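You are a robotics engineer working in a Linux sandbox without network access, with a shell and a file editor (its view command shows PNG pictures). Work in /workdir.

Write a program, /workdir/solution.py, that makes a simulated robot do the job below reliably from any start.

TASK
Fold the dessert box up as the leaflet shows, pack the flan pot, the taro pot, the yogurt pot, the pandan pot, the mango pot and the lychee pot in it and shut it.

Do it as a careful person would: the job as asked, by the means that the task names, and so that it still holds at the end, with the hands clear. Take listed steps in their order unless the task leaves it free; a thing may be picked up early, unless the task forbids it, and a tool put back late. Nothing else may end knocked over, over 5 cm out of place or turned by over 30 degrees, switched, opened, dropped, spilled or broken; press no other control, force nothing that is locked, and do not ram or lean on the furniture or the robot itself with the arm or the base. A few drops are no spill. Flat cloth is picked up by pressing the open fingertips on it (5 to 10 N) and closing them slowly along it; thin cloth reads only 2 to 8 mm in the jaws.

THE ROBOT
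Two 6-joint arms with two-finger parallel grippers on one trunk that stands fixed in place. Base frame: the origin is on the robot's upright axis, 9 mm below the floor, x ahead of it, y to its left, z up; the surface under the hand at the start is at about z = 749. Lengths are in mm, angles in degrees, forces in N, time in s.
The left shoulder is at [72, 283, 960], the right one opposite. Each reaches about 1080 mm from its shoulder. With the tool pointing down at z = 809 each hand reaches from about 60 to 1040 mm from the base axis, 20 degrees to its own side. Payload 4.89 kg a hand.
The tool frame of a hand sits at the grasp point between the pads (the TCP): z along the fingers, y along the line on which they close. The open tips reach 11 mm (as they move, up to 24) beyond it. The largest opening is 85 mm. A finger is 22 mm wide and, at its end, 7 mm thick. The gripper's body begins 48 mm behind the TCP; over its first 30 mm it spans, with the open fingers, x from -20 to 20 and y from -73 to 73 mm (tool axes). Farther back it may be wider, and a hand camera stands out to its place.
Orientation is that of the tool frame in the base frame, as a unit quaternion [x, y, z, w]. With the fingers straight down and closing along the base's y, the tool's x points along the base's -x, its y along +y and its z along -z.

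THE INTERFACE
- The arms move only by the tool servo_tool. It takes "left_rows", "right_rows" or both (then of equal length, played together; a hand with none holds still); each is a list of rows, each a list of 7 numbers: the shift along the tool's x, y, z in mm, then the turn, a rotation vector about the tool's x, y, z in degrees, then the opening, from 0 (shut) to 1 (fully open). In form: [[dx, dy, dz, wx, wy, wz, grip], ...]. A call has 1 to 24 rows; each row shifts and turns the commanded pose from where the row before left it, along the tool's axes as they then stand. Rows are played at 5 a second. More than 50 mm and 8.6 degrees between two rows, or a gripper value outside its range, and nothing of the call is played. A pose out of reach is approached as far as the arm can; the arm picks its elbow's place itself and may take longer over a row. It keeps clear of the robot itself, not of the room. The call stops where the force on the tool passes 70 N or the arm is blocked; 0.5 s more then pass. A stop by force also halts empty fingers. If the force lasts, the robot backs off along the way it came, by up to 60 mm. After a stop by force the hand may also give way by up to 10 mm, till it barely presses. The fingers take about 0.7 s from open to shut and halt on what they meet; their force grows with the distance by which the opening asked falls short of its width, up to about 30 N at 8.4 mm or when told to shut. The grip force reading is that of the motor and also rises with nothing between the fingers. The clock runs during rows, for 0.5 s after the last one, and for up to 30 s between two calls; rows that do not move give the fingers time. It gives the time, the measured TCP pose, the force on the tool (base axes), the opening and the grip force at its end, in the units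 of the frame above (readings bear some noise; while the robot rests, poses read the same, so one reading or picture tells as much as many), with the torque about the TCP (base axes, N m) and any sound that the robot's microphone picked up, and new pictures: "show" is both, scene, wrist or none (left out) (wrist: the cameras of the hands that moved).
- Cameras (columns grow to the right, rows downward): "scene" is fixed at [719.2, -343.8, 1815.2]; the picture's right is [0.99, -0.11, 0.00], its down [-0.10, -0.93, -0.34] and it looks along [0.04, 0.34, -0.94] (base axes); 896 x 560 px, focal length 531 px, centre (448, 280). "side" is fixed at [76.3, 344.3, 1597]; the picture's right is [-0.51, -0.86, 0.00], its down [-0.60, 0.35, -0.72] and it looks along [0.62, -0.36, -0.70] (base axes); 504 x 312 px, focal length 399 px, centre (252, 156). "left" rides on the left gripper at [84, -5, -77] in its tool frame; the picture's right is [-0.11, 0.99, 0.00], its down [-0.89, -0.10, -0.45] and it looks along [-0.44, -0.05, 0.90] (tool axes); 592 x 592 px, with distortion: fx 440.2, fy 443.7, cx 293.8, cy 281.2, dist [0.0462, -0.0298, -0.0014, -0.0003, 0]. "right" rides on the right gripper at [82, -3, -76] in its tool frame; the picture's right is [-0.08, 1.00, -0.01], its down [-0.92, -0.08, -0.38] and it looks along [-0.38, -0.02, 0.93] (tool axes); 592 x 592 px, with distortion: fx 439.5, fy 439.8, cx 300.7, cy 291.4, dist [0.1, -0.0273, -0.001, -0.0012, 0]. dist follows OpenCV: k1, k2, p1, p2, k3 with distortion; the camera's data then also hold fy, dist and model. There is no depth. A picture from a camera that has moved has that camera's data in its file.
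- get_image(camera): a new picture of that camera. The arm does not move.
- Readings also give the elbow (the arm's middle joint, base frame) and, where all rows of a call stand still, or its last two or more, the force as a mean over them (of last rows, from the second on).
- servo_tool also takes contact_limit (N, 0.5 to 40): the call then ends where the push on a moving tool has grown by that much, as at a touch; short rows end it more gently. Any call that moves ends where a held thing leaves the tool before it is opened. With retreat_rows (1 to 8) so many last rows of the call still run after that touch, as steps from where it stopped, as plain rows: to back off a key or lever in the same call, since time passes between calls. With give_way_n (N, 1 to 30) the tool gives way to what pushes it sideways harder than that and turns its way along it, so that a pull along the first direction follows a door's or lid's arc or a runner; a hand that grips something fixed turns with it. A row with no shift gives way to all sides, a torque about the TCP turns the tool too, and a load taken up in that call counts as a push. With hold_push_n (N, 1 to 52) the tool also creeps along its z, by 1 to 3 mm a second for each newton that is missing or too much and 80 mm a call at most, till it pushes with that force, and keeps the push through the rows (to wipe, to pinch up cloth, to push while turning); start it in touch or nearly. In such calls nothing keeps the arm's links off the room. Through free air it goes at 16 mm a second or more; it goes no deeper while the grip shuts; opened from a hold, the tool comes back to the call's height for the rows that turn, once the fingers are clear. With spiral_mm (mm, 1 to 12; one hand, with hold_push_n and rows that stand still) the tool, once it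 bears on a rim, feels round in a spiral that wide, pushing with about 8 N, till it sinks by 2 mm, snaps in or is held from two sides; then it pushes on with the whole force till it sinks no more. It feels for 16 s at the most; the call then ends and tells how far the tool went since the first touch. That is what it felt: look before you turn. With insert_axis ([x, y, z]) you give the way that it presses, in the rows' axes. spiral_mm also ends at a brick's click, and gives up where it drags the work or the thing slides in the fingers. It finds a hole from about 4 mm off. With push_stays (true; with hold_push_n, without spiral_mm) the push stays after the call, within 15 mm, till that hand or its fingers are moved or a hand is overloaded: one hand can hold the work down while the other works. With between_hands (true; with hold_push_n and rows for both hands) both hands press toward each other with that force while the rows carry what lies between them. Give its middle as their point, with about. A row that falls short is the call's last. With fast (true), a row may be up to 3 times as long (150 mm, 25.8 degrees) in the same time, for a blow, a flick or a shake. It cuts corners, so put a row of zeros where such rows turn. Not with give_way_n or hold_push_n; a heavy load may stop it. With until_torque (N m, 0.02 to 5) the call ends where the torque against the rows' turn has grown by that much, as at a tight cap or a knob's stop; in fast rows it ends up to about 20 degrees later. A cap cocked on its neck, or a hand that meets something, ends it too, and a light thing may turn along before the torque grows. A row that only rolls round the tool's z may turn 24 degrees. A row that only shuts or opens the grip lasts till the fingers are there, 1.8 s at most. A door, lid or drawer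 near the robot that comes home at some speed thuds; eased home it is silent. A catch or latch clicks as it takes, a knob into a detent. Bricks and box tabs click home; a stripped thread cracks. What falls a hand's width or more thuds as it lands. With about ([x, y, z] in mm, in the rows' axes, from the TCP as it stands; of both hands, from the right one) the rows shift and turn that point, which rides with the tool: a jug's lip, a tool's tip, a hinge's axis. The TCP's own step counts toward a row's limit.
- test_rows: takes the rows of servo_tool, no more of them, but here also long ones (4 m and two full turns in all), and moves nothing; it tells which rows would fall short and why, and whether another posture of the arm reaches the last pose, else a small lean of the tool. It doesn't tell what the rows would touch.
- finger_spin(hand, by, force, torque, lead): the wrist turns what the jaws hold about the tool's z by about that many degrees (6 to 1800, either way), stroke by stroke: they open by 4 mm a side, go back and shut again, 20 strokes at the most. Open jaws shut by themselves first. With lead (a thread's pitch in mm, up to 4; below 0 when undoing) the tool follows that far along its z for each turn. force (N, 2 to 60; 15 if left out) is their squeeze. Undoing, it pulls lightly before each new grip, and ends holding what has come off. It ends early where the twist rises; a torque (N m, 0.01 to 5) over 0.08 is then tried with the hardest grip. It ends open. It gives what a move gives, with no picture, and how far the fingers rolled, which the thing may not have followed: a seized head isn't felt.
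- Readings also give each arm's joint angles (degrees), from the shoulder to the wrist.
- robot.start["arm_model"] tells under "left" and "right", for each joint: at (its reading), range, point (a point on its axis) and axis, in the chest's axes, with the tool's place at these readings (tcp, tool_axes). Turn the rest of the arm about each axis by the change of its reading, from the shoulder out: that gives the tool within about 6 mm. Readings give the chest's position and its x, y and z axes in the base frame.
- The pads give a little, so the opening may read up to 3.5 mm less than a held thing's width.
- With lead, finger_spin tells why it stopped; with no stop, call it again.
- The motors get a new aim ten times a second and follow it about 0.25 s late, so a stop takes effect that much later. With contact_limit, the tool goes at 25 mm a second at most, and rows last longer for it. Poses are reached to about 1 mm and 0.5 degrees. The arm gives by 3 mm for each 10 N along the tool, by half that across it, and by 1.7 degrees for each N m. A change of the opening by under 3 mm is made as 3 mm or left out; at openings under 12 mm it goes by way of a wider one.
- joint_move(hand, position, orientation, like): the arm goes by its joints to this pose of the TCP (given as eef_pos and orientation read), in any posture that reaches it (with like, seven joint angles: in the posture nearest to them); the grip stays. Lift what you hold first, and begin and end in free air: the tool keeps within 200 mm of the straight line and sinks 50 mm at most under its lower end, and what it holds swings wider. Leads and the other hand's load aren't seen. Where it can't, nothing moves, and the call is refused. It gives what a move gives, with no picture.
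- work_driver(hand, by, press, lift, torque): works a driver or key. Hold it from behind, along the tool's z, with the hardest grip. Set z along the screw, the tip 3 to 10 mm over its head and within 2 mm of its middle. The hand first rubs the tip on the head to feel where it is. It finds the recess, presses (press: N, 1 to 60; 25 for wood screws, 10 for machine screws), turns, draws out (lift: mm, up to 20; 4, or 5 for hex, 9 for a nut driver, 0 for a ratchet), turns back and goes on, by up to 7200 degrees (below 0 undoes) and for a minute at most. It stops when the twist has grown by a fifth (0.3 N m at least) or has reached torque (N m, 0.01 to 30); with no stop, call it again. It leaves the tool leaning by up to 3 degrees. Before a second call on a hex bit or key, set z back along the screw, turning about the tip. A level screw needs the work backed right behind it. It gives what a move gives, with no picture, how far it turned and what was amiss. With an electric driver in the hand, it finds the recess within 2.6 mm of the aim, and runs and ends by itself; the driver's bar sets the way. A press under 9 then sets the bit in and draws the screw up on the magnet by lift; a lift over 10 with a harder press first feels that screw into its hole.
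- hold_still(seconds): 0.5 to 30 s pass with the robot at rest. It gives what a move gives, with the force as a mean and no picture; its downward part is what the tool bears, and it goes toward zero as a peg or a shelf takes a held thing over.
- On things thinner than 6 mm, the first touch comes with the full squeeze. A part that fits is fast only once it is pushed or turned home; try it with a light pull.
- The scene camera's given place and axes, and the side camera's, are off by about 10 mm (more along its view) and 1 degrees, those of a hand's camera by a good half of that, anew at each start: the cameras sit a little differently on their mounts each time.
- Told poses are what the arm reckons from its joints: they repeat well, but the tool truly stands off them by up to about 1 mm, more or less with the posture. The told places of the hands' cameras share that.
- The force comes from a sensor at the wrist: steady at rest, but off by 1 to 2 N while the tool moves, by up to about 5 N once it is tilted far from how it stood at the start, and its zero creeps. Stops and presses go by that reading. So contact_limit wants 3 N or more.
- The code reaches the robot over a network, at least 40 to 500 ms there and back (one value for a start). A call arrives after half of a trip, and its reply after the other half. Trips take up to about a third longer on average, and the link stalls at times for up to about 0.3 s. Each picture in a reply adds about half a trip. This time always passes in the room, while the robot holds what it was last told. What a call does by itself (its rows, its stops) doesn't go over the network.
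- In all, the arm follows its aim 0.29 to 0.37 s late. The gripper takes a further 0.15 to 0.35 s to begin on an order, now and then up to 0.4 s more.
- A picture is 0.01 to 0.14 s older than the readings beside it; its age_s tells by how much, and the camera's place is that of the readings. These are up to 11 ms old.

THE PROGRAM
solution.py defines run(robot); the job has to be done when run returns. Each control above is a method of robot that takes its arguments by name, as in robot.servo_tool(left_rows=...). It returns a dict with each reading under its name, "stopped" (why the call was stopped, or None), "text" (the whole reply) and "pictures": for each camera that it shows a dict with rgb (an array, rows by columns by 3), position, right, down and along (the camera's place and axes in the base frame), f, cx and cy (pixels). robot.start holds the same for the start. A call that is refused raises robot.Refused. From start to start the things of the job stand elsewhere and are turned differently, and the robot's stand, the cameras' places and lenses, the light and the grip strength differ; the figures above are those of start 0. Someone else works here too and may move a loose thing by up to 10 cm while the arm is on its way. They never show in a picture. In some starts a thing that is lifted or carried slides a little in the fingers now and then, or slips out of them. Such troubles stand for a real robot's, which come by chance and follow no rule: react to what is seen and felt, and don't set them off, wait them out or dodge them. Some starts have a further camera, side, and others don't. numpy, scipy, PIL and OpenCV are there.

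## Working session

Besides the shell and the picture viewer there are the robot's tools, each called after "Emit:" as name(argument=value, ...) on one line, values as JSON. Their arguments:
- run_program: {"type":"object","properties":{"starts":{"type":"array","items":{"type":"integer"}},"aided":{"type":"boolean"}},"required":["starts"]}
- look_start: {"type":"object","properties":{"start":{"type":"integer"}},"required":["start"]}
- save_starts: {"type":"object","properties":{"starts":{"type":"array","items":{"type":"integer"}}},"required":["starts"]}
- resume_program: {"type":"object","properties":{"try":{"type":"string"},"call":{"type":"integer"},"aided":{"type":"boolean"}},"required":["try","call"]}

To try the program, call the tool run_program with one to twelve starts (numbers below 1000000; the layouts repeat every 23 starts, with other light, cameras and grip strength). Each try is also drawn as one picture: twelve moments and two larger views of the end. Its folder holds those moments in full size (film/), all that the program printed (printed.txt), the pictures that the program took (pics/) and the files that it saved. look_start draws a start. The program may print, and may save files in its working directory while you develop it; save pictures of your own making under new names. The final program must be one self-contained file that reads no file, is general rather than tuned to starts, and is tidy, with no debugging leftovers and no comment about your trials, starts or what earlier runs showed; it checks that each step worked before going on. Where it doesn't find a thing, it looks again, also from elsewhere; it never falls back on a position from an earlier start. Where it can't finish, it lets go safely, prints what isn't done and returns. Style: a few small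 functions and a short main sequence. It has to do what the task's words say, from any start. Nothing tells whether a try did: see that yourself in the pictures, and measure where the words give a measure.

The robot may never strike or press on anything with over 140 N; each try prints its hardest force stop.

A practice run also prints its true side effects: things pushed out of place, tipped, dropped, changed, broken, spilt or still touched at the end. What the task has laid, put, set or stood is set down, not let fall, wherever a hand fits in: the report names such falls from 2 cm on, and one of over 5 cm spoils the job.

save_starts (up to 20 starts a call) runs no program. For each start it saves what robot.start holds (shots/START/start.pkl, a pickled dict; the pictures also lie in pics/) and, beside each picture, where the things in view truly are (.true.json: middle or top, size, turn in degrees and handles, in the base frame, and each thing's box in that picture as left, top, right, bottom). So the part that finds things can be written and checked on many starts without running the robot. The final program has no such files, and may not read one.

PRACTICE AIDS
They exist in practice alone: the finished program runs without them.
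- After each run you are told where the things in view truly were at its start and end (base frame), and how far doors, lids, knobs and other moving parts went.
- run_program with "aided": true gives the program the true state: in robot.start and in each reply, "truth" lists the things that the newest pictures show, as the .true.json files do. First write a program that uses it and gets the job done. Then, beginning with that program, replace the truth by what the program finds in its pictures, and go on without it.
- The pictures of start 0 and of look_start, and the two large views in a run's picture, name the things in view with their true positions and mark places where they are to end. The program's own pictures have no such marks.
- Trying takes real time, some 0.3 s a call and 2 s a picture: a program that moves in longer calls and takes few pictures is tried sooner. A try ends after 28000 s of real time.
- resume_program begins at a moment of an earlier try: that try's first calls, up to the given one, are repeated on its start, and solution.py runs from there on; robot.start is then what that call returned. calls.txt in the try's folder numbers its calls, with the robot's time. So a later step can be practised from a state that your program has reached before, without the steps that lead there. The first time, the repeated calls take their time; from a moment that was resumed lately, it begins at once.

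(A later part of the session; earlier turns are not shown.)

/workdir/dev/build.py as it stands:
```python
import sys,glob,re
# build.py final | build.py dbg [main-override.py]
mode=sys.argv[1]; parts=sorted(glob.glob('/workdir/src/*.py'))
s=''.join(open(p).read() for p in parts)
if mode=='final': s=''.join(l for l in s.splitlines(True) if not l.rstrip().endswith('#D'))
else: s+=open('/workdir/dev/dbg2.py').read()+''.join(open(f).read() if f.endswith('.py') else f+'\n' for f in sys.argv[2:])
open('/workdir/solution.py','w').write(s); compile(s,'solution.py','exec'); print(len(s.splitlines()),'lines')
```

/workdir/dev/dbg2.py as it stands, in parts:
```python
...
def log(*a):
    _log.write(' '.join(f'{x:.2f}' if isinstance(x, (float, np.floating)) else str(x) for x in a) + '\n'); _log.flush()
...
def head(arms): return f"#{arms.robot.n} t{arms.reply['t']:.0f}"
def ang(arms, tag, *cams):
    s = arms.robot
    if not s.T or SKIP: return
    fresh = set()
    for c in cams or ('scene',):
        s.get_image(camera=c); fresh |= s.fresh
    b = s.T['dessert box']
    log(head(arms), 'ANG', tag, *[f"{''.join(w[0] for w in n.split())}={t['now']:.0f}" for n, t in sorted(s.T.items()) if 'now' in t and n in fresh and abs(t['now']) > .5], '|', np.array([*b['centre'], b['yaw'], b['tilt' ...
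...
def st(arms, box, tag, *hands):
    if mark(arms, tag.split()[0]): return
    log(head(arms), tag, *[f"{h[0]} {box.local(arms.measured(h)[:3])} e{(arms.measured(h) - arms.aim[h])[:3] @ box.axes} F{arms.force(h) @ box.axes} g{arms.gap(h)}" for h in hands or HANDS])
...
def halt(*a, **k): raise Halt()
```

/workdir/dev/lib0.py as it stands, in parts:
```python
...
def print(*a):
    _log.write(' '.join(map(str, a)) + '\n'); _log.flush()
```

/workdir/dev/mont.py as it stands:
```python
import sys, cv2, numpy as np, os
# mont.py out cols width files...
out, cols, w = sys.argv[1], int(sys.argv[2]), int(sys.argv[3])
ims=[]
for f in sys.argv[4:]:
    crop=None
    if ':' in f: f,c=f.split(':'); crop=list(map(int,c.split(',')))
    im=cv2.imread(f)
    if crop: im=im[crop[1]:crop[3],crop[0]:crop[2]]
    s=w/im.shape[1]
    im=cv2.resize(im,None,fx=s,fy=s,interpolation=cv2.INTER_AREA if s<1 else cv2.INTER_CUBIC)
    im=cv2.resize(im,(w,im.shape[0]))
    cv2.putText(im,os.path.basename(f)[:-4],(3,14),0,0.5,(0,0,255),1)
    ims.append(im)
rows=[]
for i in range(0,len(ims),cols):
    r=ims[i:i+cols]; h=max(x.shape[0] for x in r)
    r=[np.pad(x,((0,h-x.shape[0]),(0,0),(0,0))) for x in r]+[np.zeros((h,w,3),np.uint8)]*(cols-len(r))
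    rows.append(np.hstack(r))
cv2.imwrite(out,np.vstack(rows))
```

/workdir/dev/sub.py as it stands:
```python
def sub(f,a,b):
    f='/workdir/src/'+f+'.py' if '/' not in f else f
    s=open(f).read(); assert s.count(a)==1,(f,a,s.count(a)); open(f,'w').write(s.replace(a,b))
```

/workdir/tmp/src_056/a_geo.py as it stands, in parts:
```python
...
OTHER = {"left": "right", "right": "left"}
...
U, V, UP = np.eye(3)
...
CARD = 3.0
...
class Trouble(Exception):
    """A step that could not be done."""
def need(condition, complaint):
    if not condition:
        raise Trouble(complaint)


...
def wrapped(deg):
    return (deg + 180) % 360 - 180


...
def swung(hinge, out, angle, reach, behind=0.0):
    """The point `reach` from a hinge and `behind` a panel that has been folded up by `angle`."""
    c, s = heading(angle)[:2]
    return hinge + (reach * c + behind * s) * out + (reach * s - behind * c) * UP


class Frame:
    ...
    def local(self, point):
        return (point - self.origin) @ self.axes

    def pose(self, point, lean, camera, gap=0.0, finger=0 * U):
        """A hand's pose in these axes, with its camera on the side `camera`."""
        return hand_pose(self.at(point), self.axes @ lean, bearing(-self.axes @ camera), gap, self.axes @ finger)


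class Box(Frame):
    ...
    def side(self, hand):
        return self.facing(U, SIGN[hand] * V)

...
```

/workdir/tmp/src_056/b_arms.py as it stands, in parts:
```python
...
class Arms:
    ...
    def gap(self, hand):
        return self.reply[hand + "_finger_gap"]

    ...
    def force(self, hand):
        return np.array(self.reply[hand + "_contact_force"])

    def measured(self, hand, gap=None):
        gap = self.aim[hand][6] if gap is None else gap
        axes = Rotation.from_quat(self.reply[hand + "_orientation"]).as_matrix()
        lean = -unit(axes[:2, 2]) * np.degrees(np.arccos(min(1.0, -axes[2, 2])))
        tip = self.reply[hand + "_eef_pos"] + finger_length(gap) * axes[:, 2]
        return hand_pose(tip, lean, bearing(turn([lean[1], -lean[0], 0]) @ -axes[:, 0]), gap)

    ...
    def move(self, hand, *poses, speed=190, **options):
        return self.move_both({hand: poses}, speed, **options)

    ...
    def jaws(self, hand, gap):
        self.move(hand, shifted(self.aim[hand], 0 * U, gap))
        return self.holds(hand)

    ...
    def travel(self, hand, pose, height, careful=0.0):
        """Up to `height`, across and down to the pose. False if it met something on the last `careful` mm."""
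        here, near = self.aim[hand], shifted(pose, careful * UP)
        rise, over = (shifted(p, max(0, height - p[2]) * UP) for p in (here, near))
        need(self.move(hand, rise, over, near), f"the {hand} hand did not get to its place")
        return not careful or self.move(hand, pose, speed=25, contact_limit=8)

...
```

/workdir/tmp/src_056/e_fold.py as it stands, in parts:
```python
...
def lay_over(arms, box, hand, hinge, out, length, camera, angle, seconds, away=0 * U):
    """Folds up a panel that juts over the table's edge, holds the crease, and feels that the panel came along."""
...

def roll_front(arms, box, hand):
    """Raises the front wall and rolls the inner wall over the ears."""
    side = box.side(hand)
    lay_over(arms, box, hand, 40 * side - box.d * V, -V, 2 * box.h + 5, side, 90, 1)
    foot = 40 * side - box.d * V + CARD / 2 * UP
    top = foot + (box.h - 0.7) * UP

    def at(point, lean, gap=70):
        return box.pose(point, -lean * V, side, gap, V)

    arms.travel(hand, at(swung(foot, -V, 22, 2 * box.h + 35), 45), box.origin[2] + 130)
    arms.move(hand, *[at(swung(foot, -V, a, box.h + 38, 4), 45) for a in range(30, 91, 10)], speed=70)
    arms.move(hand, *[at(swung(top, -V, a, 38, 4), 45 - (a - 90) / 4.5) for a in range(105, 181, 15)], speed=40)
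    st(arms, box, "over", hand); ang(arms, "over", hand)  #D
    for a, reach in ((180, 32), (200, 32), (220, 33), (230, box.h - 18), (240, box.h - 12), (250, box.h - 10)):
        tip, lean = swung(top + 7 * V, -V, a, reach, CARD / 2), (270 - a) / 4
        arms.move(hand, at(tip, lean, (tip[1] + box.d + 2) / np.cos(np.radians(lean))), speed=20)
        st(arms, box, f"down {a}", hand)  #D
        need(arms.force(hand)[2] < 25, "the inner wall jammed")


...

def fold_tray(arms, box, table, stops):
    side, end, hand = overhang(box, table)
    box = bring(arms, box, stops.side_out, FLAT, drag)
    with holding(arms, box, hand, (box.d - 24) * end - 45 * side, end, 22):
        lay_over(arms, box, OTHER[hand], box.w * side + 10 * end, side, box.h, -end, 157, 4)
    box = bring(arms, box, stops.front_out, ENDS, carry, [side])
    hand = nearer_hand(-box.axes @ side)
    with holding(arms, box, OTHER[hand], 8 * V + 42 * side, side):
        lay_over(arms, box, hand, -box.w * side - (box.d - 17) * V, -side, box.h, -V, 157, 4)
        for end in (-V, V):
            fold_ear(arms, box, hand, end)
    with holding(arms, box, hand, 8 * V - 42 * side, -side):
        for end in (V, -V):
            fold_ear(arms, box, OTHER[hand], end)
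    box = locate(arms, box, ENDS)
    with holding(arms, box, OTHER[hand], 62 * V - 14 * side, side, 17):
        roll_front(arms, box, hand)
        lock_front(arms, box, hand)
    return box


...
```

View /workdir/runs/056_start155/film.png

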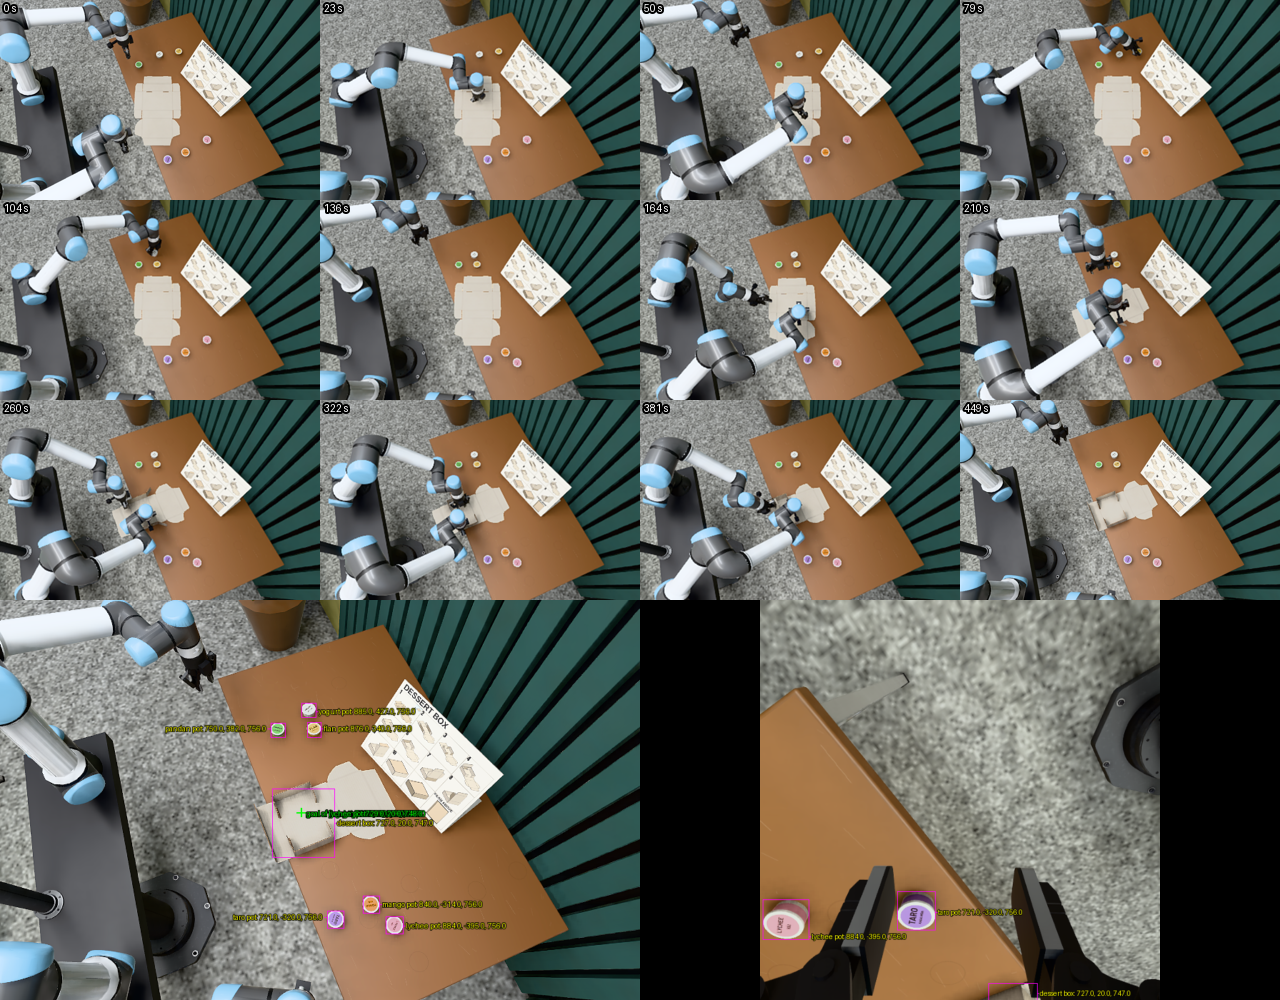

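```bash
cd /workdir && python3 - <<'E'
import glob,re
rows=[]
for f in sorted(glob.glob('runs/0[45]*_start*/log.txt')):
    L=open(f).read().split('\n')
    sq=[i for i,l in enumerate(L) if re.search(r't\d+ squeeze',l)]
    if not sq or int(f[5:8])<45: continue
    ov=[i for i,l in enumerate(L) if re.search(r't\d+ over',l)][0]
    seg=L[ov:sq[0]]
    F=lambda l:[float(x) for x in re.search(r'F\[([^\]]*)\]',l)[1].split()]
    Fz=[F(l)[2] for l in seg if ' down ' in l]
    l=L[sq[0]]
    p=[float(x) for x in re.search(r'\[([^\]]*)\]',l)[1].split()]
    rows.append((F(l)[2],f"{f[5:-8]:13s} n{len(sq)} stop{int(any('left the' in x for x in seg))} maxdown {max(Fz):4.1f} ff {l.split()[3]} Fv {F(l)[1]:4.1f} Fz {F(l)[2]:4.1f} z {p[2]} {re.search(r'g[0-9.]+',l)[0]}"))
for r in sorted(rows): print(r[1])
E
cat > dev/t_lock.py <<'E'

def wallinfo(arms, box, tag, hand):
    s = arms.robot
    for c in ('scene', hand, OTHER[hand]): s.get_image(camera=c)
    T = s.T; b = T['dessert box']
    log(head(arms), 'WALL', tag, *[f"{n}={T[n]['now']:.1f}@{box.local(np.array(T[n]['pivot']))}" for n in ('front wall', 'wall top', 'inner wall') if n in T],
        *[f"{''.join(w[0] for w in n.split())}={T[n]['now']:.0f}" for n in ('left front ear', 'right front ear', 'left side', 'right side') if n in T], 'yaw', wrapped(b['yaw'] - box.yaw), 'tilt', b['tilt'],
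        'F', arms.force(hand) @ box.axes, 'g', arms.gap(hand), box.local(arms.measured(hand)[:3]))
def lock_front(arms, box, hand):
    def at(z, gap=0, lean=0, inside=3.5):
        return box.pose(40 * box.side(hand) + (inside - box.d) * V + z * UP, -lean * V, box.side(hand), gap)
    rock = 8
    wallinfo(arms, box, 'start', hand)
    arms.move(hand, at(18), *[at(18, 0, lean, 2) for lean in (0, rock, 0, rock, 0)], speed=15)
    wallinfo(arms, box, 'rocked', hand)
    arms.jaws(hand, 30)
    wallinfo(arms, box, 'open', hand)
    arms.move(hand, at(box.h + 14, 30), at(box.h + 14), at(box.h + 12), speed=60)
    wallinfo(arms, box, 'above', hand)
    arms.move(hand, at(box.h - 10), at(box.h + 14), speed=25)
    wallinfo(arms, box, 'pressed', hand)
    halt()
E
python3 dev/build.py dbg dev/t_lock.py "RESUME=('056_start155',171)"
```

```text
056_start155  n3 stop1 maxdown 13.6 ff 28.8 Fv  5.0 Fz -6.8 z 15.0 g9.1
046_start101  n1 stop0 maxdown  5.9 ff 33.6 Fv  5.9 Fz -4.9 z 16.3 g9.2
045_start66   n1 stop0 maxdown  5.8 ff 36.0 Fv  3.3 Fz -4.5 z 16.9 g9.1
050_start108  n1 stop1 maxdown  6.5 ff 40.7 Fv  6.7 Fz -4.4 z 15.5 g9.2
045_start57   n1 stop1 maxdown  6.7 ff 27.9 Fv  6.1 Fz -3.6 z 14.5 g9.2
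051_start131  n1 stop0 maxdown  5.6 ff 31.4 Fv  3.7 Fz -3.3 z 16.6 g9.2
052_start126  n1 stop0 maxdown  9.0 ff 31.1 Fv  6.5 Fz -3.2 z 17.3 g9.2
056_start158  n1 stop1 maxdown  7.4 ff 36.3 Fv  4.2 Fz -3.1 z 15.3 g9.3
052_start131  n1 stop0 maxdown  5.8 ff 32.0 Fv  6.5 Fz -3.0 z 16.9 g9.2
046_start93   n1 stop0 maxdown  7.4 ff 34.8 Fv  5.4 Fz -2.8 z 18.0 g9.1
052_start132  n1 stop1 maxdown  5.2 ff 24.7 Fv  7.4 Fz -2.8 z 16.8 g9.1
056_start154  n1 stop0 maxdown  7.1 ff 29.9 Fv  4.6 Fz -2.8 z 16.2 g9.2
056_start157  n1 stop1 maxdown  9.0 ff 39.7 Fv  3.4 Fz -2.8 z 17.0 g9.3
045_start56   n1 stop0 maxdown  6.3 ff 39.5 Fv  6.3 Fz -2.6 z 17.2 g9.2
050_start117  n1 stop0 maxdown  7.7 ff 21.1 Fv  3.4 Fz -2.6 z 16.5 g9.2
050_start99   n1 stop1 maxdown  6.8 ff 43.4 Fv  5.6 Fz -2.6 z 15.6 g9.1
045_start55   n1 stop1 maxdown  7.6 ff 28.7 Fv  6.5 Fz -2.4 z 16.9 g9.1
046_start97   n1 stop0 maxdown  6.8 ff 32.0 Fv  5.2 Fz -2.1 z 17.2 g9.1
046_start99   n1 stop1 maxdown  4.6 ff 44.0 Fv  8.9 Fz -2.1 z 16.3 g9.1
046_start111  n1 stop0 maxdown  6.9 ff 27.9 Fv  5.7 Fz -2.0 z 16.5 g9.6
051_start129  n1 stop1 maxdown  6.0 ff 43.6 Fv  5.4 Fz -2.0 z 15.9 g9.1
045_start58   n1 stop0 maxdown  6.8 ff 34.3 Fv  2.4 Fz -1.5 z 16.9 g9.2
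056_start153  n1 stop1 maxdown  5.5 ff 33.8 Fv  8.1 Fz -1.5 z 18.0 g9.2
045_start19   n1 stop0 maxdown  5.2 ff 24.4 Fv  0.8 Fz -1.1 z 17.1 g9.2
051_start133  n1 stop1 maxdown  4.9 ff 25.5 Fv  2.0 Fz -1.0 z 17.4 g9.2
046_start106  n1 stop1 maxdown  6.8 ff 31.7 Fv  6.7 Fz -0.8 z 17.4 g9.2
056_start151  n1 stop0 maxdown  6.6 ff 38.4 Fv  6.4 Fz -0.6 z 16.6 g9.2
056_start150  n1 stop1 maxdown  7.3 ff 28.0 Fv  3.8 Fz -0.5 z 16.8 g9.1
051_start135  n1 stop0 maxdown  7.8 ff 17.9 Fv  2.7 Fz -0.3 z 17.7 g9.2
046_start92   n1 stop0 maxdown  6.2 ff 40.3 Fv  3.2 Fz -0.2 z 17.2 g9.1
050_start125  n1 stop0 maxdown  7.9 ff 27.2 Fv  8.0 Fz -0.1 z 18.6 g9.6
045_start62   n1 stop0 maxdown  6.5 ff 31.9 Fv  2.9 Fz  0.0 z 17.0 g9.2
050_start123  n1 stop0 maxdown 11.3 ff 25.4 Fv  4.1 Fz  0.0 z 17.0 g9.1
050_start62   n1 stop0 maxdown  5.9 ff 23.6 Fv  3.7 Fz  0.3 z 17.1 g9.2
052_start128  n1 stop1 maxdown  5.8 ff 25.6 Fv  7.4 Fz  0.5 z 17.9 g9.1
056_start144  n1 stop1 maxdown  4.8 ff 30.9 Fv  6.6 Fz  0.5 z 17.3 g9.2
051_start132  n1 stop0 maxdown  6.5 ff 21.9 Fv  2.1 Fz  0.8 z 18.5 g9.1
046_start95   n1 stop1 maxdown  5.7 ff 41.2 Fv  6.8 Fz  0.9 z 19.5 g9.7
051_start126  n1 stop1 maxdown  8.3 ff 32.0 Fv 10.2 Fz  0.9 z 18.5 g9.7
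050_start95   n1 stop0 maxdown  5.9 ff 43.3 Fv  6.2 Fz  1.0 z 18.4 g9.2
046_start98   n1 stop1 maxdown  5.8 ff 35.0 Fv  7.0 Fz  1.1 z 17.5 g9.1
051_start130  n1 stop0 maxdown  6.6 ff 23.8 Fv  2.3 Fz  1.1 z 18.6 g10.5
045_start64   n1 stop0 maxdown  6.3 ff 24.1 Fv -1.7 Fz  1.3 z 17.8 g9.4
051_start128  n1 stop1 maxdown  6.4 ff 31.6 Fv  5.9 Fz  1.6 z 17.2 g9.5
050_start119  n1 stop0 maxdown  5.9 ff 27.9 Fv  3.9 Fz  1.7 z 17.8 g10.9
051_start134  n1 stop0 maxdown  7.6 ff 18.7 Fv  1.3 Fz  1.8 z 17.6 g10.5
056_start152  n1 stop1 maxdown  6.6 ff 25.0 Fv  3.7 Fz  1.9 z 18.9 g9.2
056_start156  n2 stop0 maxdown  7.7 ff 23.2 Fv -0.3 Fz  1.9 z 18.0 g12.1
051_start127  n1 stop1 maxdown  6.5 ff 23.4 Fv  4.1 Fz  2.6 z 17.5 g11.5
045_start63   n2 stop0 maxdown  7.7 ff 21.9 Fv -0.4 Fz  2.7 z 18.4 g12.4
052_start137  n1 stop0 maxdown  6.5 ff 37.7 Fv -3.3 Fz 31.0 z 5.3 g41.7
046_start114  n1 stop0 maxdown  7.1 ff 35.8 Fv -6.5 Fz 31.1 z 5.4 g41.2
045_start68   n1 stop0 maxdown  5.8 ff 30.4 Fv -4.3 Fz 31.4 z 5.5 g42.1
051_start137  n1 stop1 maxdown  5.8 ff 43.5 Fv -4.5 Fz 32.9 z 5.2 g41.7
045_start67   n1 stop0 maxdown  7.1 ff 42.3 Fv -4.9 Fz 34.1 z 5.3 g41.6
056_start160  n1 stop1 maxdown  5.0 ff 20.3 Fv -5.7 Fz 34.7 z 5.4 g41.6
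056_start159  n1 stop0 maxdown  7.7 ff 38.0 Fv -5.9 Fz 35.0 z 4.2 g42.5
051_start136  n1 stop0 maxdown  5.5 ff 40.3 Fv -4.5 Fz 35.5 z 5.9 g41.1
046_start113  n1 stop1 maxdown  5.0 ff 28.8 Fv -7.4 Fz 38.6 z 5.4 g42.2
1298 lines
```

Emit:
resume_program(try="056_start155", call=171, aided=true)

```text
start 155: the program ran to its end; ended at 405 s after 19 calls; force stops 0; side effects: flan box is still touched; flan box inner is still touched; flan box back is still touched; picture: runs/057_start155/film.png
truly, at the start (base frame, mm): dessert box middle [790.0, 76.0, 747.0], turned 161.0 degrees; flan pot middle [1067.0, 394.0, 756.0], turned 13.0 degrees; dessert box inside top [789.0, 74.0, 748.0], turned 161.0 degrees; taro pot middle [721.0, -320.0, 756.0], turned -130.0 degrees; yogurt pot middle [922.0, 417.0, 756.0], turned 25.0 degrees; pandan pot middle [750.0, 382.0, 756.0], turned -35.0 degrees; mango pot middle [840.0, -314.0, 756.0], turned 169.0 degrees; lychee pot middle [997.0, -287.0, 756.0], turned -131.0 degrees; dessert box right front ear middle [699.0, 213.0, 747.0], turned to -0.0 degrees (shut 90.0, open 0.0); dessert box inner wall middle [843.0, 228.0, 747.0], turned to -0.0 degrees (shut 90.0, open 0.0); dessert box wall top middle [833.0, 199.0, 747.0], turned to -0.0 degrees (shut 90.0, open 0.0); dessert box front wall middle [823.0, 170.0, 747.0], turned to -0.0 degrees (shut 90.0, open 0.0); dessert box right side middle [666.0, 119.0, 747.0], turned to 0.0 degrees (shut 90.0, open 0.0); dessert box right lid wing middle [611.0, -71.0, 747.0], turned to 0.0 degrees (shut 90.0, open 0.0); dessert box lid flap middle [696.0, -192.0, 747.0], turned to 0.0 degrees (shut 90.0, open 0.0); dessert box lid middle [726.0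, -107.0, 747.0], turned to -0.0 degrees (shut 90.0, open 0.0)
truly, at the end (base frame, mm): dessert box middle [666.0, 18.0, 747.0], turned -86.0 degrees; flan pot middle [876.0, 340.0, 756.0], turned 9.0 degrees; dessert box inside top [668.0, 18.0, 748.0], turned -86.0 degrees; taro pot middle [721.0, -320.0, 756.0], turned -130.0 degrees; yogurt pot middle [885.0, 427.0, 756.0], turned 26.0 degrees; pandan pot middle [750.0, 382.0, 756.0], turned -35.0 degrees; mango pot middle [840.0, -314.0, 756.0], turned 169.0 degrees; lychee pot middle [884.0, -395.0, 756.0], turned -137.0 degrees; dessert box back wall middle [766.0, 24.0, 747.0], turned to 0.0 degrees (shut 90.0, open 0.0); dessert box inner wall middle [584.0, 13.0, 806.0], turned to 65.7 degrees (shut 90.0, open 0.0); dessert box left back ear middle [728.0, 96.0, 774.0], turned to 92.9 degrees (shut 90.0, open 0.0); dessert box left front ear middle [593.0, 86.0, 774.0], turned to 89.8 degrees (shut 90.0, open 0.0); dessert box wall top middle [559.0, 11.0, 792.0], turned to 42.3 degrees (shut 90.0, open 0.0); dessert box right back ear middle [739.0, -51.0, 774.0], turned to 91.2 degrees (shut 90.0, open 0.0); dessert box front wall middle [577.0, 12.0, 768.0], turned to 49.3 degrees (shut 90.0, open 0.0); dessert box left side middle [660.0, 121.0, 774.0], turned to 90.2 degrees (shut 90.0, open 0.0)
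truly, parts that move: dessert box right front ear turns from 90 (shut) to 0 (open) degrees: -0 at the start, -72.3 to 172 on the way, 90.4 at the end; dessert box inner wall turns from 90 (shut) to 0 (open) degrees: -0 at the start, -0.2 to 113.6 on the way, 65.7 at the end; dessert box wall top turns from 90 (shut) to 0 (open) degrees: -0 at the start, -0 to 74.4 on the way, 42.3 at the end; dessert box front wall turns from 90 (shut) to 0 (open) degrees: -0 at the start, -0.1 to 91.4 on the way, 49.3 at the end; dessert box right side turns from 90 (shut) to 0 (open) degrees: 0 at the start, 0 to 159 on the way, 84.7 at the end; dessert box right lid wing turns from 90 (shut) to 0 (open) degrees: 0 at the start, 0 to 0.1 on the way, 0.1 at the end; dessert box lid flap turns from 90 (shut) to 0 (open) degrees: 0 at the start, 0 to 0 on the way, 0 at the end; dessert box lid turns from 90 (shut) to 0 (open) degrees: -0 at the start, -0 to 0.2 on the way, 0 at the end
```

```bash
cd /workdir && cut -c1-330 runs/057*/log.txt; ls runs/057*/pics/*.png | xargs -n1 basename | tr '\n' ' '
```

```text
plan (np.float64(31.35355807835491), 15) [(0, 'left', array([876., 340.])), (4, 'left', array([884., 428.])), (5, 'right', array([ 884., -396.]))]
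RESUMED at down 6 171
#174 t390 WALL start front wall=88.5@[ -0.1 -70.9   1.5] wall top=74.4@[ -0.1 -71.9  56.5] inner wall=84.9@[ -0.7 -65.9  58.5] lfe=90 ls=88 yaw -0.52 tilt 0 F [-0.3  2.4  3.5] g 26.40 [-40.6 -60.3  14.1]
#178 t395 WALL rocked front wall=90.1@[ -0.2 -72.9   1.5] wall top=66.3@[ -0.1 -71.9  56.5] inner wall=113.6@[ -0.7 -65.9  59.5] lfe=90 ls=88 yaw 0.48 tilt 0 F [-0.4  5.5 -3.2] g 9.10 [-40.6 -69.6  14.6]
#182 t398 WALL open front wall=88.8@[ -0.2 -72.9   1.5] wall top=63.9@[ -0.2 -73.9  56.5] inner wall=100.4@[ -0.9 -67.8  59.5] lfe=90 ls=88 yaw 0.48 tilt 0 F [0.4 3.5 1.5] g 30.40 [-40.1 -69.7  18. ]
#186 t402 WALL above front wall=51.5@[ -0.1 -71.9   1.5] wall top=42.5@[  -0.3 -107.    44.5] inner wall=66.9@[  -0.2 -106.    51.5] lfe=89 ls=88 yaw 0.48 tilt 0 F [0.5 0.5 1.3] g 0.00 [-40.3 -68.9  67. ]
#190 t405 WALL pressed front wall=49.3@[ -0.1 -71.9   1.5] wall top=42.3@[  -0.3 -108.    43.5] inner wall=65.6@[  -0.3 -108.    49.5] lfe=90 ls=90 yaw 0.48 tilt 0 F [0.2 0.8 0.1] g 0.00 [-40.1 -68.6  69.5]
HALT
210_scene.png 211_left.png 212_right.png 214_scene.png 215_left.png 216_right.png 218_scene.png 219_left.png 220_right.png 222_scene.png 223_left.png 224_right.png 226_scene.png 227_left.png 228_right.png 
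```

```bash
cd /workdir; for f in runs/0{37,40,41,45,52}_*/log.txt; do echo $(dirname $f | cut -c6-) $(grep -h "ANG squeeze" $f | grep -o " \(fw\|wt\|iw\)=[0-9-]*" | tr -d '\n') "|" $(grep -hE "t[0-9]+ squeeze" $f | grep -oE "g(9|1[0-9])\.[0-9]" | tr '\n' ' '); done; p=runs/057_start155/pics; python3 dev/mont.py tmp/m.png 3 430 $p/211_left.png:100,130,500,530 $p/215_left.png:100,130,500,530 $p/219_left.png:100,130,500,530 $p/223_left.png $p/216_right.png $p/224_right.png
```

```text
037_start3 fw=90 iw=106 wt=74 | g9.2
040_start1 fw=90 iw=109 wt=71 | g9.6
040_start13 fw=90 iw=102 wt=78 | g9.1
040_start15 fw=90 iw=109 wt=71 | g9.1
040_start2 fw=90 iw=106 wt=74 | g9.1
040_start4 fw=90 iw=109 wt=71 | g9.2
040_start6 fw=90 iw=109 wt=71 | g9.2
040_start7 fw=90 iw=105 wt=75 | g9.2
040_start8 fw=90 iw=104 wt=77 | g9.5
041_start1 fw=90 iw=109 wt=72 | g9.3
041_start13 fw=90 iw=104 wt=76 | g9.1
041_start15 fw=90 iw=109 wt=71 | g9.9
041_start19 |
041_start2 fw=90 iw=105 wt=75 | g9.4
041_start4 fw=90 iw=109 wt=71 | g9.2
041_start7 fw=90 iw=109 wt=71 | g9.2
041_start8 fw=90 iw=103 wt=77 | g9.5
045_start19 fw=90 iw=105 wt=75 | g9.2
045_start55 fw=90 iw=103 wt=78 | g9.1
045_start56 fw=90 iw=103 wt=77 | g9.2
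045_start57 fw=90 iw=104 wt=76 | g9.2
045_start58 fw=90 iw=109 wt=71 | g9.2
045_start60 |
045_start62 fw=90 iw=106 wt=75 | g9.2
045_start63 fw=90 iw=105 wt=70 fw=90 iw=101 wt=79 | g12.4 g9.2
045_start64 fw=90 iw=109 wt=71 | g9.4
045_start66 fw=90 iw=104 wt=76 | g9.1
045_start67 fw=90 iw=106 wt=74 | g9.2
045_start68 fw=90 iw=100 wt=80 | g9.2
052_start126 | g9.2
052_start128 | g9.1
052_start131 | g9.2
052_start132 | g9.1
052_start137 | g9.2
```

View /workdir/tmp/m.png

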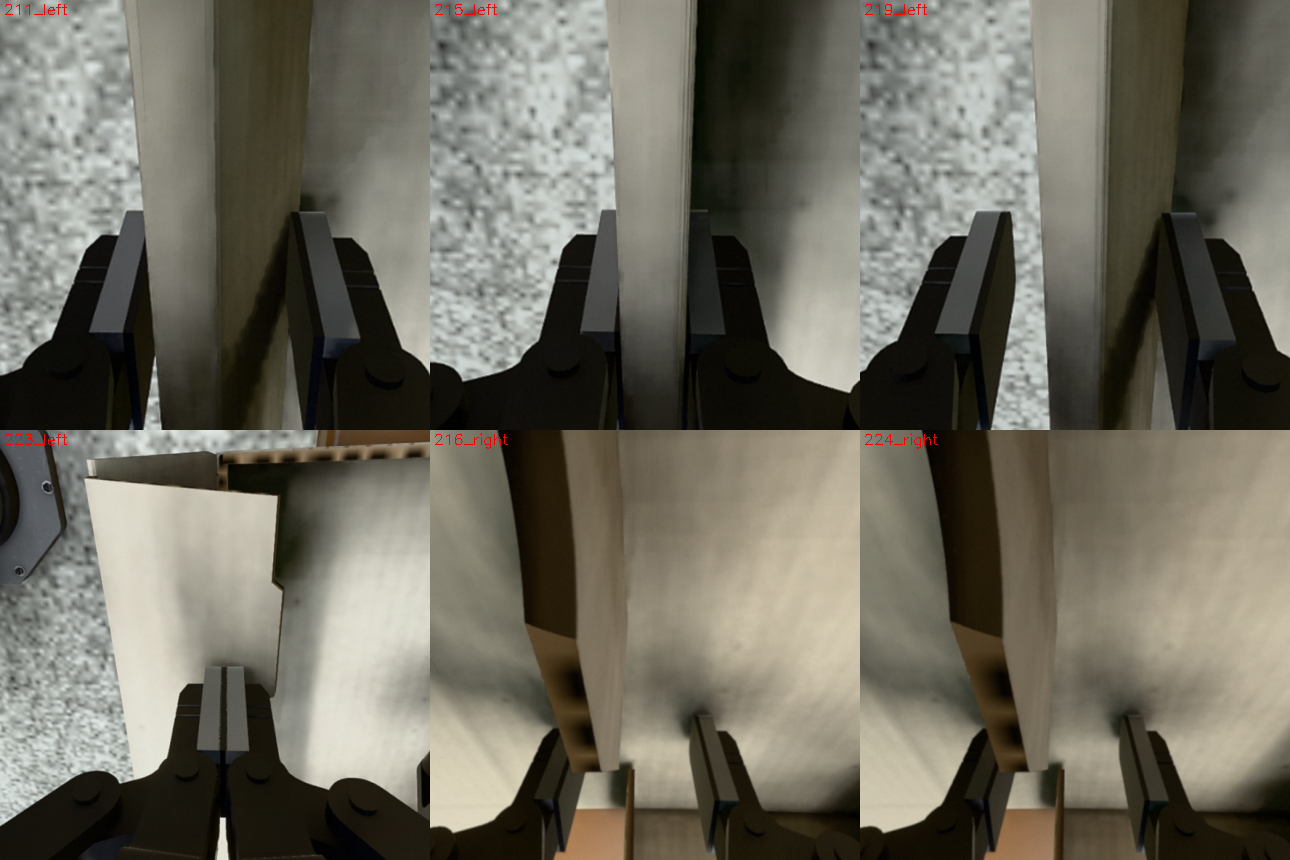

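```bash
cd /workdir && python3 - <<'E'
exec(open('dev/sub.py').read())
s=open('src/e_fold.py').read()
def between(a,b): return s[s.index(a):s.index(b)]
sub('e_fold',between('def roll_front','def fold_tray'),'''def lock_front(arms, box, hand, rock):
    """Squeezes the double wall, rocks it so that the tabs slide to their slots and dip in, and presses them home."""
    def at(z, gap=0, lean=0, inside=3.5):
        return box.pose(40 * box.side(hand) + (inside - box.d) * V + z * UP, -lean * V, box.side(hand), gap)

    arms.move(hand, at(18), *[at(18, 0, lean, 2) for lean in (0, rock, 0, rock, 0)], at(17, 0, -DIP, 0), speed=15)
    st(arms, box, f"squeeze {arms.reply[hand + '_finger_force']}", hand); ang(arms, "squeeze", hand)  #D
    need(arms.gap(hand) < 5 * CARD, "the inner wall did not go home")
    arms.jaws(hand, 30)
    ang(arms, "opened", hand)  #D
    arms.move(hand, at(box.h + 14, 30), at(box.h + 14), at(box.h + 12), speed=60)
    arms.move(hand, at(box.h - 10), at(box.h + 14), speed=25)
    st(arms, box, "press", hand); ang(arms, "press", hand)  #D
    return arms.clicks > 0


def roll_front(arms, box, hand):
    """Raises the front wall, rolls the inner wall over the ears and locks it. If it springs back, rolls it again."""
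    side = box.side(hand)
    lay_over(arms, box, hand, 40 * side - box.d * V, -V, 2 * box.h + 5, side, 90, 1)
    foot = 40 * side - box.d * V + CARD / 2 * UP
    top = foot + (box.h - 0.7) * UP

    def at(point, lean, gap=70):
        return box.pose(point, -lean * V, side, gap, V)

    arms.travel(hand, at(swung(foot, -V, 22, 2 * box.h + 35), 45), box.origin[2] + 130)
    arms.move(hand, *[at(swung(foot, -V, a, box.h + 38, 4), 45) for a in range(30, 91, 10)], speed=70)
    arms.move(hand, *[at(swung(top, -V, a, 38, 4), 45 - (a - 90) / 4.5) for a in range(105, 181, 15)], speed=40)
    st(arms, box, "over", hand); ang(arms, "over", hand)  #D
    for rock in (8, 12, 16):
        for a, reach in ((180, 32), (200, 32), (220, 33), (230, box.h - 18), (240, box.h - 12), (250, box.h - 10)):
            tip, lean = swung(top + 7 * V, -V, a, reach, CARD / 2), (270 - a) / 4
            arms.move(hand, at(tip, lean, (tip[1] + box.d + 2) / np.cos(np.radians(lean))), speed=20)
            st(arms, box, f"down {a}", hand)  #D
            need(arms.force(hand)[2] < 25, "the inner wall jammed")
        if lock_front(arms, box, hand, rock):
            return
        arms.move(hand, *[at(top + v * V + z * UP, 45) for v, z in ((-15, 60), (-15, 28), (47, 33))], speed=60)
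        st(arms, box, "RETRY roll", hand); ang(arms, "reroll", hand)  #D
    raise Trouble("the inner wall's tabs did not click")


''')
sub('e_fold','''        roll_front(arms, box, hand)
        lock_front(arms, box, hand)
''','''        roll_front(arms, box, hand)
''')
E
cat > dev/t_lock2.py <<'E'

_lock = lock_front
def lock_front(arms, box, hand, rock):
    global DIP
    DIP = DIPS.pop(0)
    return _lock(arms, box, hand, rock)
fold_lid = halt
E
python3 dev/build.py dbg dev/t_lock2.py "DIPS=[-3,8,8]" "RESUME=('056_start155',171)"
```

```text
1285 lines
```

Emit:
resume_program(try="056_start155", call=171, aided=true)

```text
start 155: the program ran to its end; ended at 482 s after 49 calls; force stops 0; side effects: flan box hangs over the edge; picture: runs/058_start155/film.png
truly, at the start (base frame, mm): dessert box middle [790.0, 76.0, 747.0], turned 161.0 degrees; flan pot middle [1067.0, 394.0, 756.0], turned 13.0 degrees; dessert box inside top [789.0, 74.0, 748.0], turned 161.0 degrees; taro pot middle [721.0, -320.0, 756.0], turned -130.0 degrees; yogurt pot middle [922.0, 417.0, 756.0], turned 25.0 degrees; pandan pot middle [750.0, 382.0, 756.0], turned -35.0 degrees; mango pot middle [840.0, -314.0, 756.0], turned 169.0 degrees; lychee pot middle [997.0, -287.0, 756.0], turned -131.0 degrees; dessert box right front ear middle [699.0, 213.0, 747.0], turned to -0.0 degrees (shut 90.0, open 0.0); dessert box inner wall middle [843.0, 228.0, 747.0], turned to -0.0 degrees (shut 90.0, open 0.0); dessert box wall top middle [833.0, 199.0, 747.0], turned to -0.0 degrees (shut 90.0, open 0.0); dessert box front wall middle [823.0, 170.0, 747.0], turned to -0.0 degrees (shut 90.0, open 0.0); dessert box right side middle [666.0, 119.0, 747.0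], turned to 0.0 degrees (shut 90.0, open 0.0); dessert box right lid wing middle [611.0, -71.0, 747.0], turned to 0.0 degrees (shut 90.0, open 0.0); dessert box lid flap middle [696.0, -192.0, 747.0], turned to 0.0 degrees (shut 90.0, open 0.0); dessert box lid middle [726.0, -107.0, 747.0], turned to -0.0 degrees (shut 90.0, open 0.0)
truly, at the end (base frame, mm): dessert box middle [665.0, 18.0, 747.0], turned -86.0 degrees; flan pot middle [876.0, 340.0, 756.0], turned 9.0 degrees; dessert box inside top [667.0, 18.0, 748.0], turned -86.0 degrees; taro pot middle [721.0, -320.0, 756.0], turned -130.0 degrees; yogurt pot middle [885.0, 427.0, 756.0], turned 26.0 degrees; pandan pot middle [750.0, 382.0, 756.0], turned -35.0 degrees; mango pot middle [840.0, -314.0, 756.0], turned 169.0 degrees; lychee pot middle [884.0, -395.0, 756.0], turned -137.0 degrees; dessert box left side middle [658.0, 121.0, 774.0], turned to 90.3 degrees (shut 90.0, open 0.0)
truly, parts that move: dessert box right front ear turns from 90 (shut) to 0 (open) degrees: -0 at the start, -0 to -0 on the way, -0 at the end; dessert box inner wall turns from 90 (shut) to 0 (open) degrees: -0 at the start, -0 to 118.9 on the way, 70.1 at the end; dessert box wall top turns from 90 (shut) to 0 (open) degrees: -0 at the start, -0 to 74.2 on the way, 41.3 at the end; dessert box front wall turns from 90 (shut) to 0 (open) degrees: -0 at the start, -0 to 90.5 on the way, 52.2 at the end; dessert box right side turns from 90 (shut) to 0 (open) degrees: 0 at the start, 0 to 90.3 on the way, 90.3 at the end; dessert box right lid wing turns from 90 (shut) to 0 (open) degrees: 0 at the start, 0 to 0 on the way, 0 at the end; dessert box lid flap turns from 90 (shut) to 0 (open) degrees: 0 at the start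, 0 to 0 on the way, 0 at the end; dessert box lid turns from 90 (shut) to 0 (open) degrees: -0 at the start, -0 to -0 on the way, 0 at the end
Not done: fold the box, pack the pots, shut the lid (the inner wall's tabs did not click).
```

```bash
cd /workdir && cut -c1-230 runs/058*/log.txt
```

```text
plan (np.float64(31.35355807835491), 15) [(0, 'left', array([876., 340.])), (4, 'left', array([884., 428.])), (5, 'right', array([ 884., -396.]))]
RESUMED at down 6 171
#172 t395 squeeze 35.1 l [-40.6 -69.8  14.6] e[-0.6  1.8 -2.4] F[ 2.4 12.7  0.4] g9.6
#173 t395 ANG squeeze fw=90 iw=114 lbe=93 lfe=90 ls=88 rbe=91 wt=65 | [666.  18. 747. -86.   0.]
#175 t397 ANG opened fw=89 iw=104 lbe=93 lfe=90 ls=88 rbe=91 wt=63 | [666.  18. 747. -86.   0.]
#177 t403 press l [-39.8 -69.   69.3] e[ 0.2 -0.9 -0.5] F[0.1 0.6 0.7] g0.0
#178 t403 ANG press fw=50 iw=66 lbe=93 lfe=90 ls=90 rbe=91 wt=42 | [666.  18. 747. -86.   0.]
#179 t407 RETRY roll l [-40.4 -50.8  64.7] e[-0.4 -1.4 -0.2] F[-1.8 -3.6  0.8] g70.4
#180 t407 ANG reroll fw=86 iw=64 lbe=93 lfe=90 ls=90 rbe=91 wt=41 | [666.  18. 747. -86.   0.]
#181 t409 down 180 l [-39.9 -54.6  49.6] e[ 0.1 -1.5 -0.1] F[-1.2 -1.6 -0.6] g45.1
#182 t411 down 200 l [-40.  -54.8  41.5] e[ 0.  -0.9  0.7] F[ 0.9 -2.1  1.5] g41.6
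#183 t413 down 220 l [-40.5 -58.1  32.2] e[-0.5 -2.  -0.5] F[-0.2 -2.5  2.1] g36.8
   >>#184 stopped in row 2 (left hand): the held thing left the tool; the commanded pose is now the measured one
#186 t416 down 230 l [-40.  -57.2  26.3] e[ 0.  -0.7  0.8] F[-0.2  1.7  0.6] g34.7
#187 t418 down 240 l [-40.5 -58.2  18.1] e[-0.5 -0.6  0.8] F[-0.4  2.3  1.3] g32.3
#188 t420 down 250 l [-40.2 -60.9  13.6] e[-0.2 -0.2  0.7] F[0.5 2.5 2.1] g26.4
#189 t424 squeeze 34.7 l [-40.2 -70.7  20.3] e[-0.2  1.   3.3] F[-0.7  0.1  3.3] g10.9
#190 t424 ANG squeeze bw=2 fw=90 iw=119 lbe=93 lfe=90 ls=90 rbe=91 wt=61 | [665.  18. 749. -86.   2.]
#192 t425 ANG opened fw=89 iw=106 lbe=93 lfe=90 ls=90 rbe=91 wt=60 | [665.  18. 747. -86.   0.]
#194 t431 press l [-40.5 -68.8  70.3] e[-0.5 -0.6  0.5] F[-0.   1.  -0.2] g0.0
#195 t431 ANG press fw=51 iw=69 lbe=93 lfe=90 ls=90 rbe=91 wt=42 | [666.  18. 747. -86.   0.]
#196 t435 RETRY roll l [-40.2 -50.2  65.6] e[-0.2 -0.8  0.7] F[-1.1 -3.2  0.5] g70.7
#197 t435 ANG reroll fw=87 iw=69 lbe=93 lfe=90 ls=90 rbe=91 wt=41 | [666.  18. 747. -86.   0.]
#198 t437 down 180 l [-40.3 -54.   50.3] e[-0.3 -0.9  0.7] F[-1.1 -2.3 -0.6] g44.8
#199 t439 down 200 l [-40.6 -54.6  42.3] e[-0.6 -0.8  1.5] F[-0.5 -1.9  1.6] g41.9
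#200 t441 down 220 l [-40.2 -57.5  34.1] e[-0.2 -1.5  1.5] F[ 1.  -2.   1.2] g36.5
#201 t443 down 230 l [-40.5 -57.9  27.1] e[-0.5 -1.5  1.6] F[ 0.6 -2.3  2.7] g34.4
#202 t445 down 240 l [-40.7 -58.6  17.4] e[-0.7 -1.   0.1] F[-0.1  2.   1.6] g33.6
#203 t446 down 250 l [-40.6 -61.2  13.1] e[-0.6 -0.6  0.2] F[0.6 2.4 1.3] g25.9
#204 t451 squeeze 34.5 l [-40.6 -72.2  19.5] e[-0.6 -0.5  2.5] F[-3.4 -4.   3.9] g11.5
#205 t451 ANG squeeze bw=1 fw=90 iw=119 lbe=93 lfe=90 ls=90 rbe=91 wt=61 | [664.  18. 748. -86.   1.]
#207 t454 ANG opened fw=89 iw=106 lbe=93 lfe=90 ls=90 rbe=91 wt=60 | [665.  18. 747. -86.   0.]
#209 t460 press l [-40.8 -69.5  70.3] e[-0.8 -1.3  0.5] F[ 0.2  1.2 -0.1] g0.0
#210 t460 ANG press fw=51 iw=70 lbe=93 lfe=90 ls=90 rbe=91 wt=42 | [665.  18. 747. -86.   0.]
#211 t464 RETRY roll l [-41.1 -51.7  65.3] e[-1.1 -2.3  0.4] F[-2.5 -3.6  0.9] g71.2
#212 t464 ANG reroll fw=86 iw=70 lbe=93 lfe=90 ls=90 rbe=91 wt=41 | [665.  18. 747. -86.   0.]
   >>#217 stopped in row 4 (right hand): the held thing left the tool; the commanded pose is now the measured one
```

```bash
cd /workdir; cat > dev/t_lock3.py <<'E'

def wall(arms, box, hand, tag):
    s = arms.robot; s.get_image(camera=hand); T = s.T
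    log(head(arms), f"{tag:14s}", *[f"{k}={T[n]['now']:.1f}" for k, n in (('fw', 'front wall'), ('wt', 'wall top'), ('iw', 'inner wall'))],
        'F', arms.force(hand) @ box.axes, 'g', arms.gap(hand), box.local(arms.measured(hand)[:3]))
def lock_front(arms, box, hand, rock):
    def at(z, gap=0, lean=0, inside=3.5):
        return box.pose(40 * box.side(hand) + (inside - box.d) * V + z * UP, -lean * V, box.side(hand), gap)
    wall(arms, box, hand, 'start')
    for step in SEQS.pop(0):
        arms.move(hand, at(*step), speed=15); wall(arms, box, hand, str(step))
    arms.jaws(hand, 30); wall(arms, box, hand, 'open')
    arms.move(hand, at(box.h + 14, 30), at(box.h + 14), speed=60); wall(arms, box, hand, 'above')
    if not SEQS: halt()
    return False
E
python3 dev/build.py dbg dev/t_lock3.py "SEQS=[[(18,),(18,0,0,2),(18,0,8,2),(18,0,0,2),(18,0,8,2),(18,0,0,2),(12,0,0,2),(6,0,0,2),(15,0,0,3.5),(15,0,-8,3.5),(15,0,0,3.5),(15,26,0,11),(10,26,0,11),(10,),(10,0,8,2),(10,0,0,2),(10,0,8,2),(10,0,0,2)]]" "RESUME=('056_start155',171)"
```

```text
1293 lines
```

Emit:
resume_program(try="056_start155", call=171, aided=true)

```text
start 155: the program ran to its end; ended at 427 s after 41 calls; force stops 0; side effects: flan box is still touched; flan box back is still touched; picture: runs/059_start155/film.png
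truly, at the start (base frame, mm): dessert box middle [790.0, 76.0, 747.0], turned 161.0 degrees; flan pot middle [1067.0, 394.0, 756.0], turned 13.0 degrees; dessert box inside top [789.0, 74.0, 748.0], turned 161.0 degrees; taro pot middle [721.0, -320.0, 756.0], turned -130.0 degrees; yogurt pot middle [922.0, 417.0, 756.0], turned 25.0 degrees; pandan pot middle [750.0, 382.0, 756.0], turned -35.0 degrees; mango pot middle [840.0, -314.0, 756.0], turned 169.0 degrees; lychee pot middle [997.0, -287.0, 756.0], turned -131.0 degrees; dessert box right front ear middle [699.0, 213.0, 747.0], turned to -0.0 degrees (shut 90.0, open 0.0); dessert box inner wall middle [843.0, 228.0, 747.0], turned to -0.0 degrees (shut 90.0, open 0.0); dessert box wall top middle [833.0, 199.0, 747.0], turned to -0.0 degrees (shut 90.0, open 0.0); dessert box front wall middle [823.0, 170.0, 747.0], turned to -0.0 degrees (shut 90.0, open 0.0); dessert box right side middle [666.0, 119.0, 747.0], turned to 0.0 degrees (shut 90.0, open 0.0); dessert box right lid wing middle [611.0, -71.0, 747.0], turned to 0.0 degrees (shut 90.0, open 0.0); dessert box lid flap middle [696.0, -192.0, 747.0], turned to 0.0 degrees (shut 90.0, open 0.0); dessert box lid middle [726.0, -107.0, 747.0], turned to -0.0 degrees (shut 90.0, open 0.0)
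truly, at the end (base frame, mm): dessert box middle [667.0, 18.0, 747.0], turned -86.0 degrees; flan pot middle [876.0, 340.0, 756.0], turned 9.0 degrees; dessert box inside top [668.0, 18.0, 748.0], turned -86.0 degrees; taro pot middle [721.0, -320.0, 756.0], turned -130.0 degrees; yogurt pot middle [885.0, 427.0, 756.0], turned 26.0 degrees; pandan pot middle [750.0, 382.0, 756.0], turned -35.0 degrees; mango pot middle [840.0, -314.0, 756.0], turned 169.0 degrees; lychee pot middle [884.0, -395.0, 756.0], turned -137.0 degrees; dessert box back wall middle [766.0, 25.0, 747.0], turned to 0.0 degrees (shut 90.0, open 0.0); dessert box inner wall middle [588.0, 13.0, 805.0], turned to 70.5 degrees (shut 90.0, open 0.0); dessert box left back ear middle [728.0, 97.0, 775.0], turned to 92.9 degrees (shut 90.0, open 0.0); dessert box wall top middle [561.0, 11.0, 794.0], turned to 41.5 degrees (shut 90.0, open 0.0); dessert box left front ear middle [593.0, 86.0, 775.0], turned to 88.7 degrees (shut 90.0, open 0.0); dessert box right back ear middle [739.0, -52.0, 775.0], turned to 91.2 degrees (shut 90.0, open 0.0); dessert box front wall middle [578.0, 12.0, 769.0], turned to 52.2 degrees (shut 90.0, open 0.0); dessert box left side middle [660.0, 122.0, 774.0], turned to 88.4 degrees (shut 90.0, open 0.0)
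truly, parts that move: dessert box right front ear turns from 90 (shut) to 0 (open) degrees: -0 at the start, -0 to -0 on the way, -0 at the end; dessert box inner wall turns from 90 (shut) to 0 (open) degrees: -0 at the start, -0 to 119.7 on the way, 70.5 at the end; dessert box wall top turns from 90 (shut) to 0 (open) degrees: -0 at the start, -0 to 74.3 on the way, 41.5 at the end; dessert box front wall turns from 90 (shut) to 0 (open) degrees: -0 at the start, -0 to 90.5 on the way, 52.2 at the end; dessert box right side turns from 90 (shut) to 0 (open) degrees: 0 at the start, 0 to 0 on the way, 0 at the end; dessert box right lid wing turns from 90 (shut) to 0 (open) degrees: 0 at the start, 0 to 0 on the way, 0 at the end; dessert box lid flap turns from 90 (shut) to 0 (open) degrees: 0 at the start, 0 to 0 on the way, 0 at the end; dessert box lid turns from 90 (shut) to 0 (open) degrees: -0 at the start, -0 to -0 on the way, -0 at the end
```

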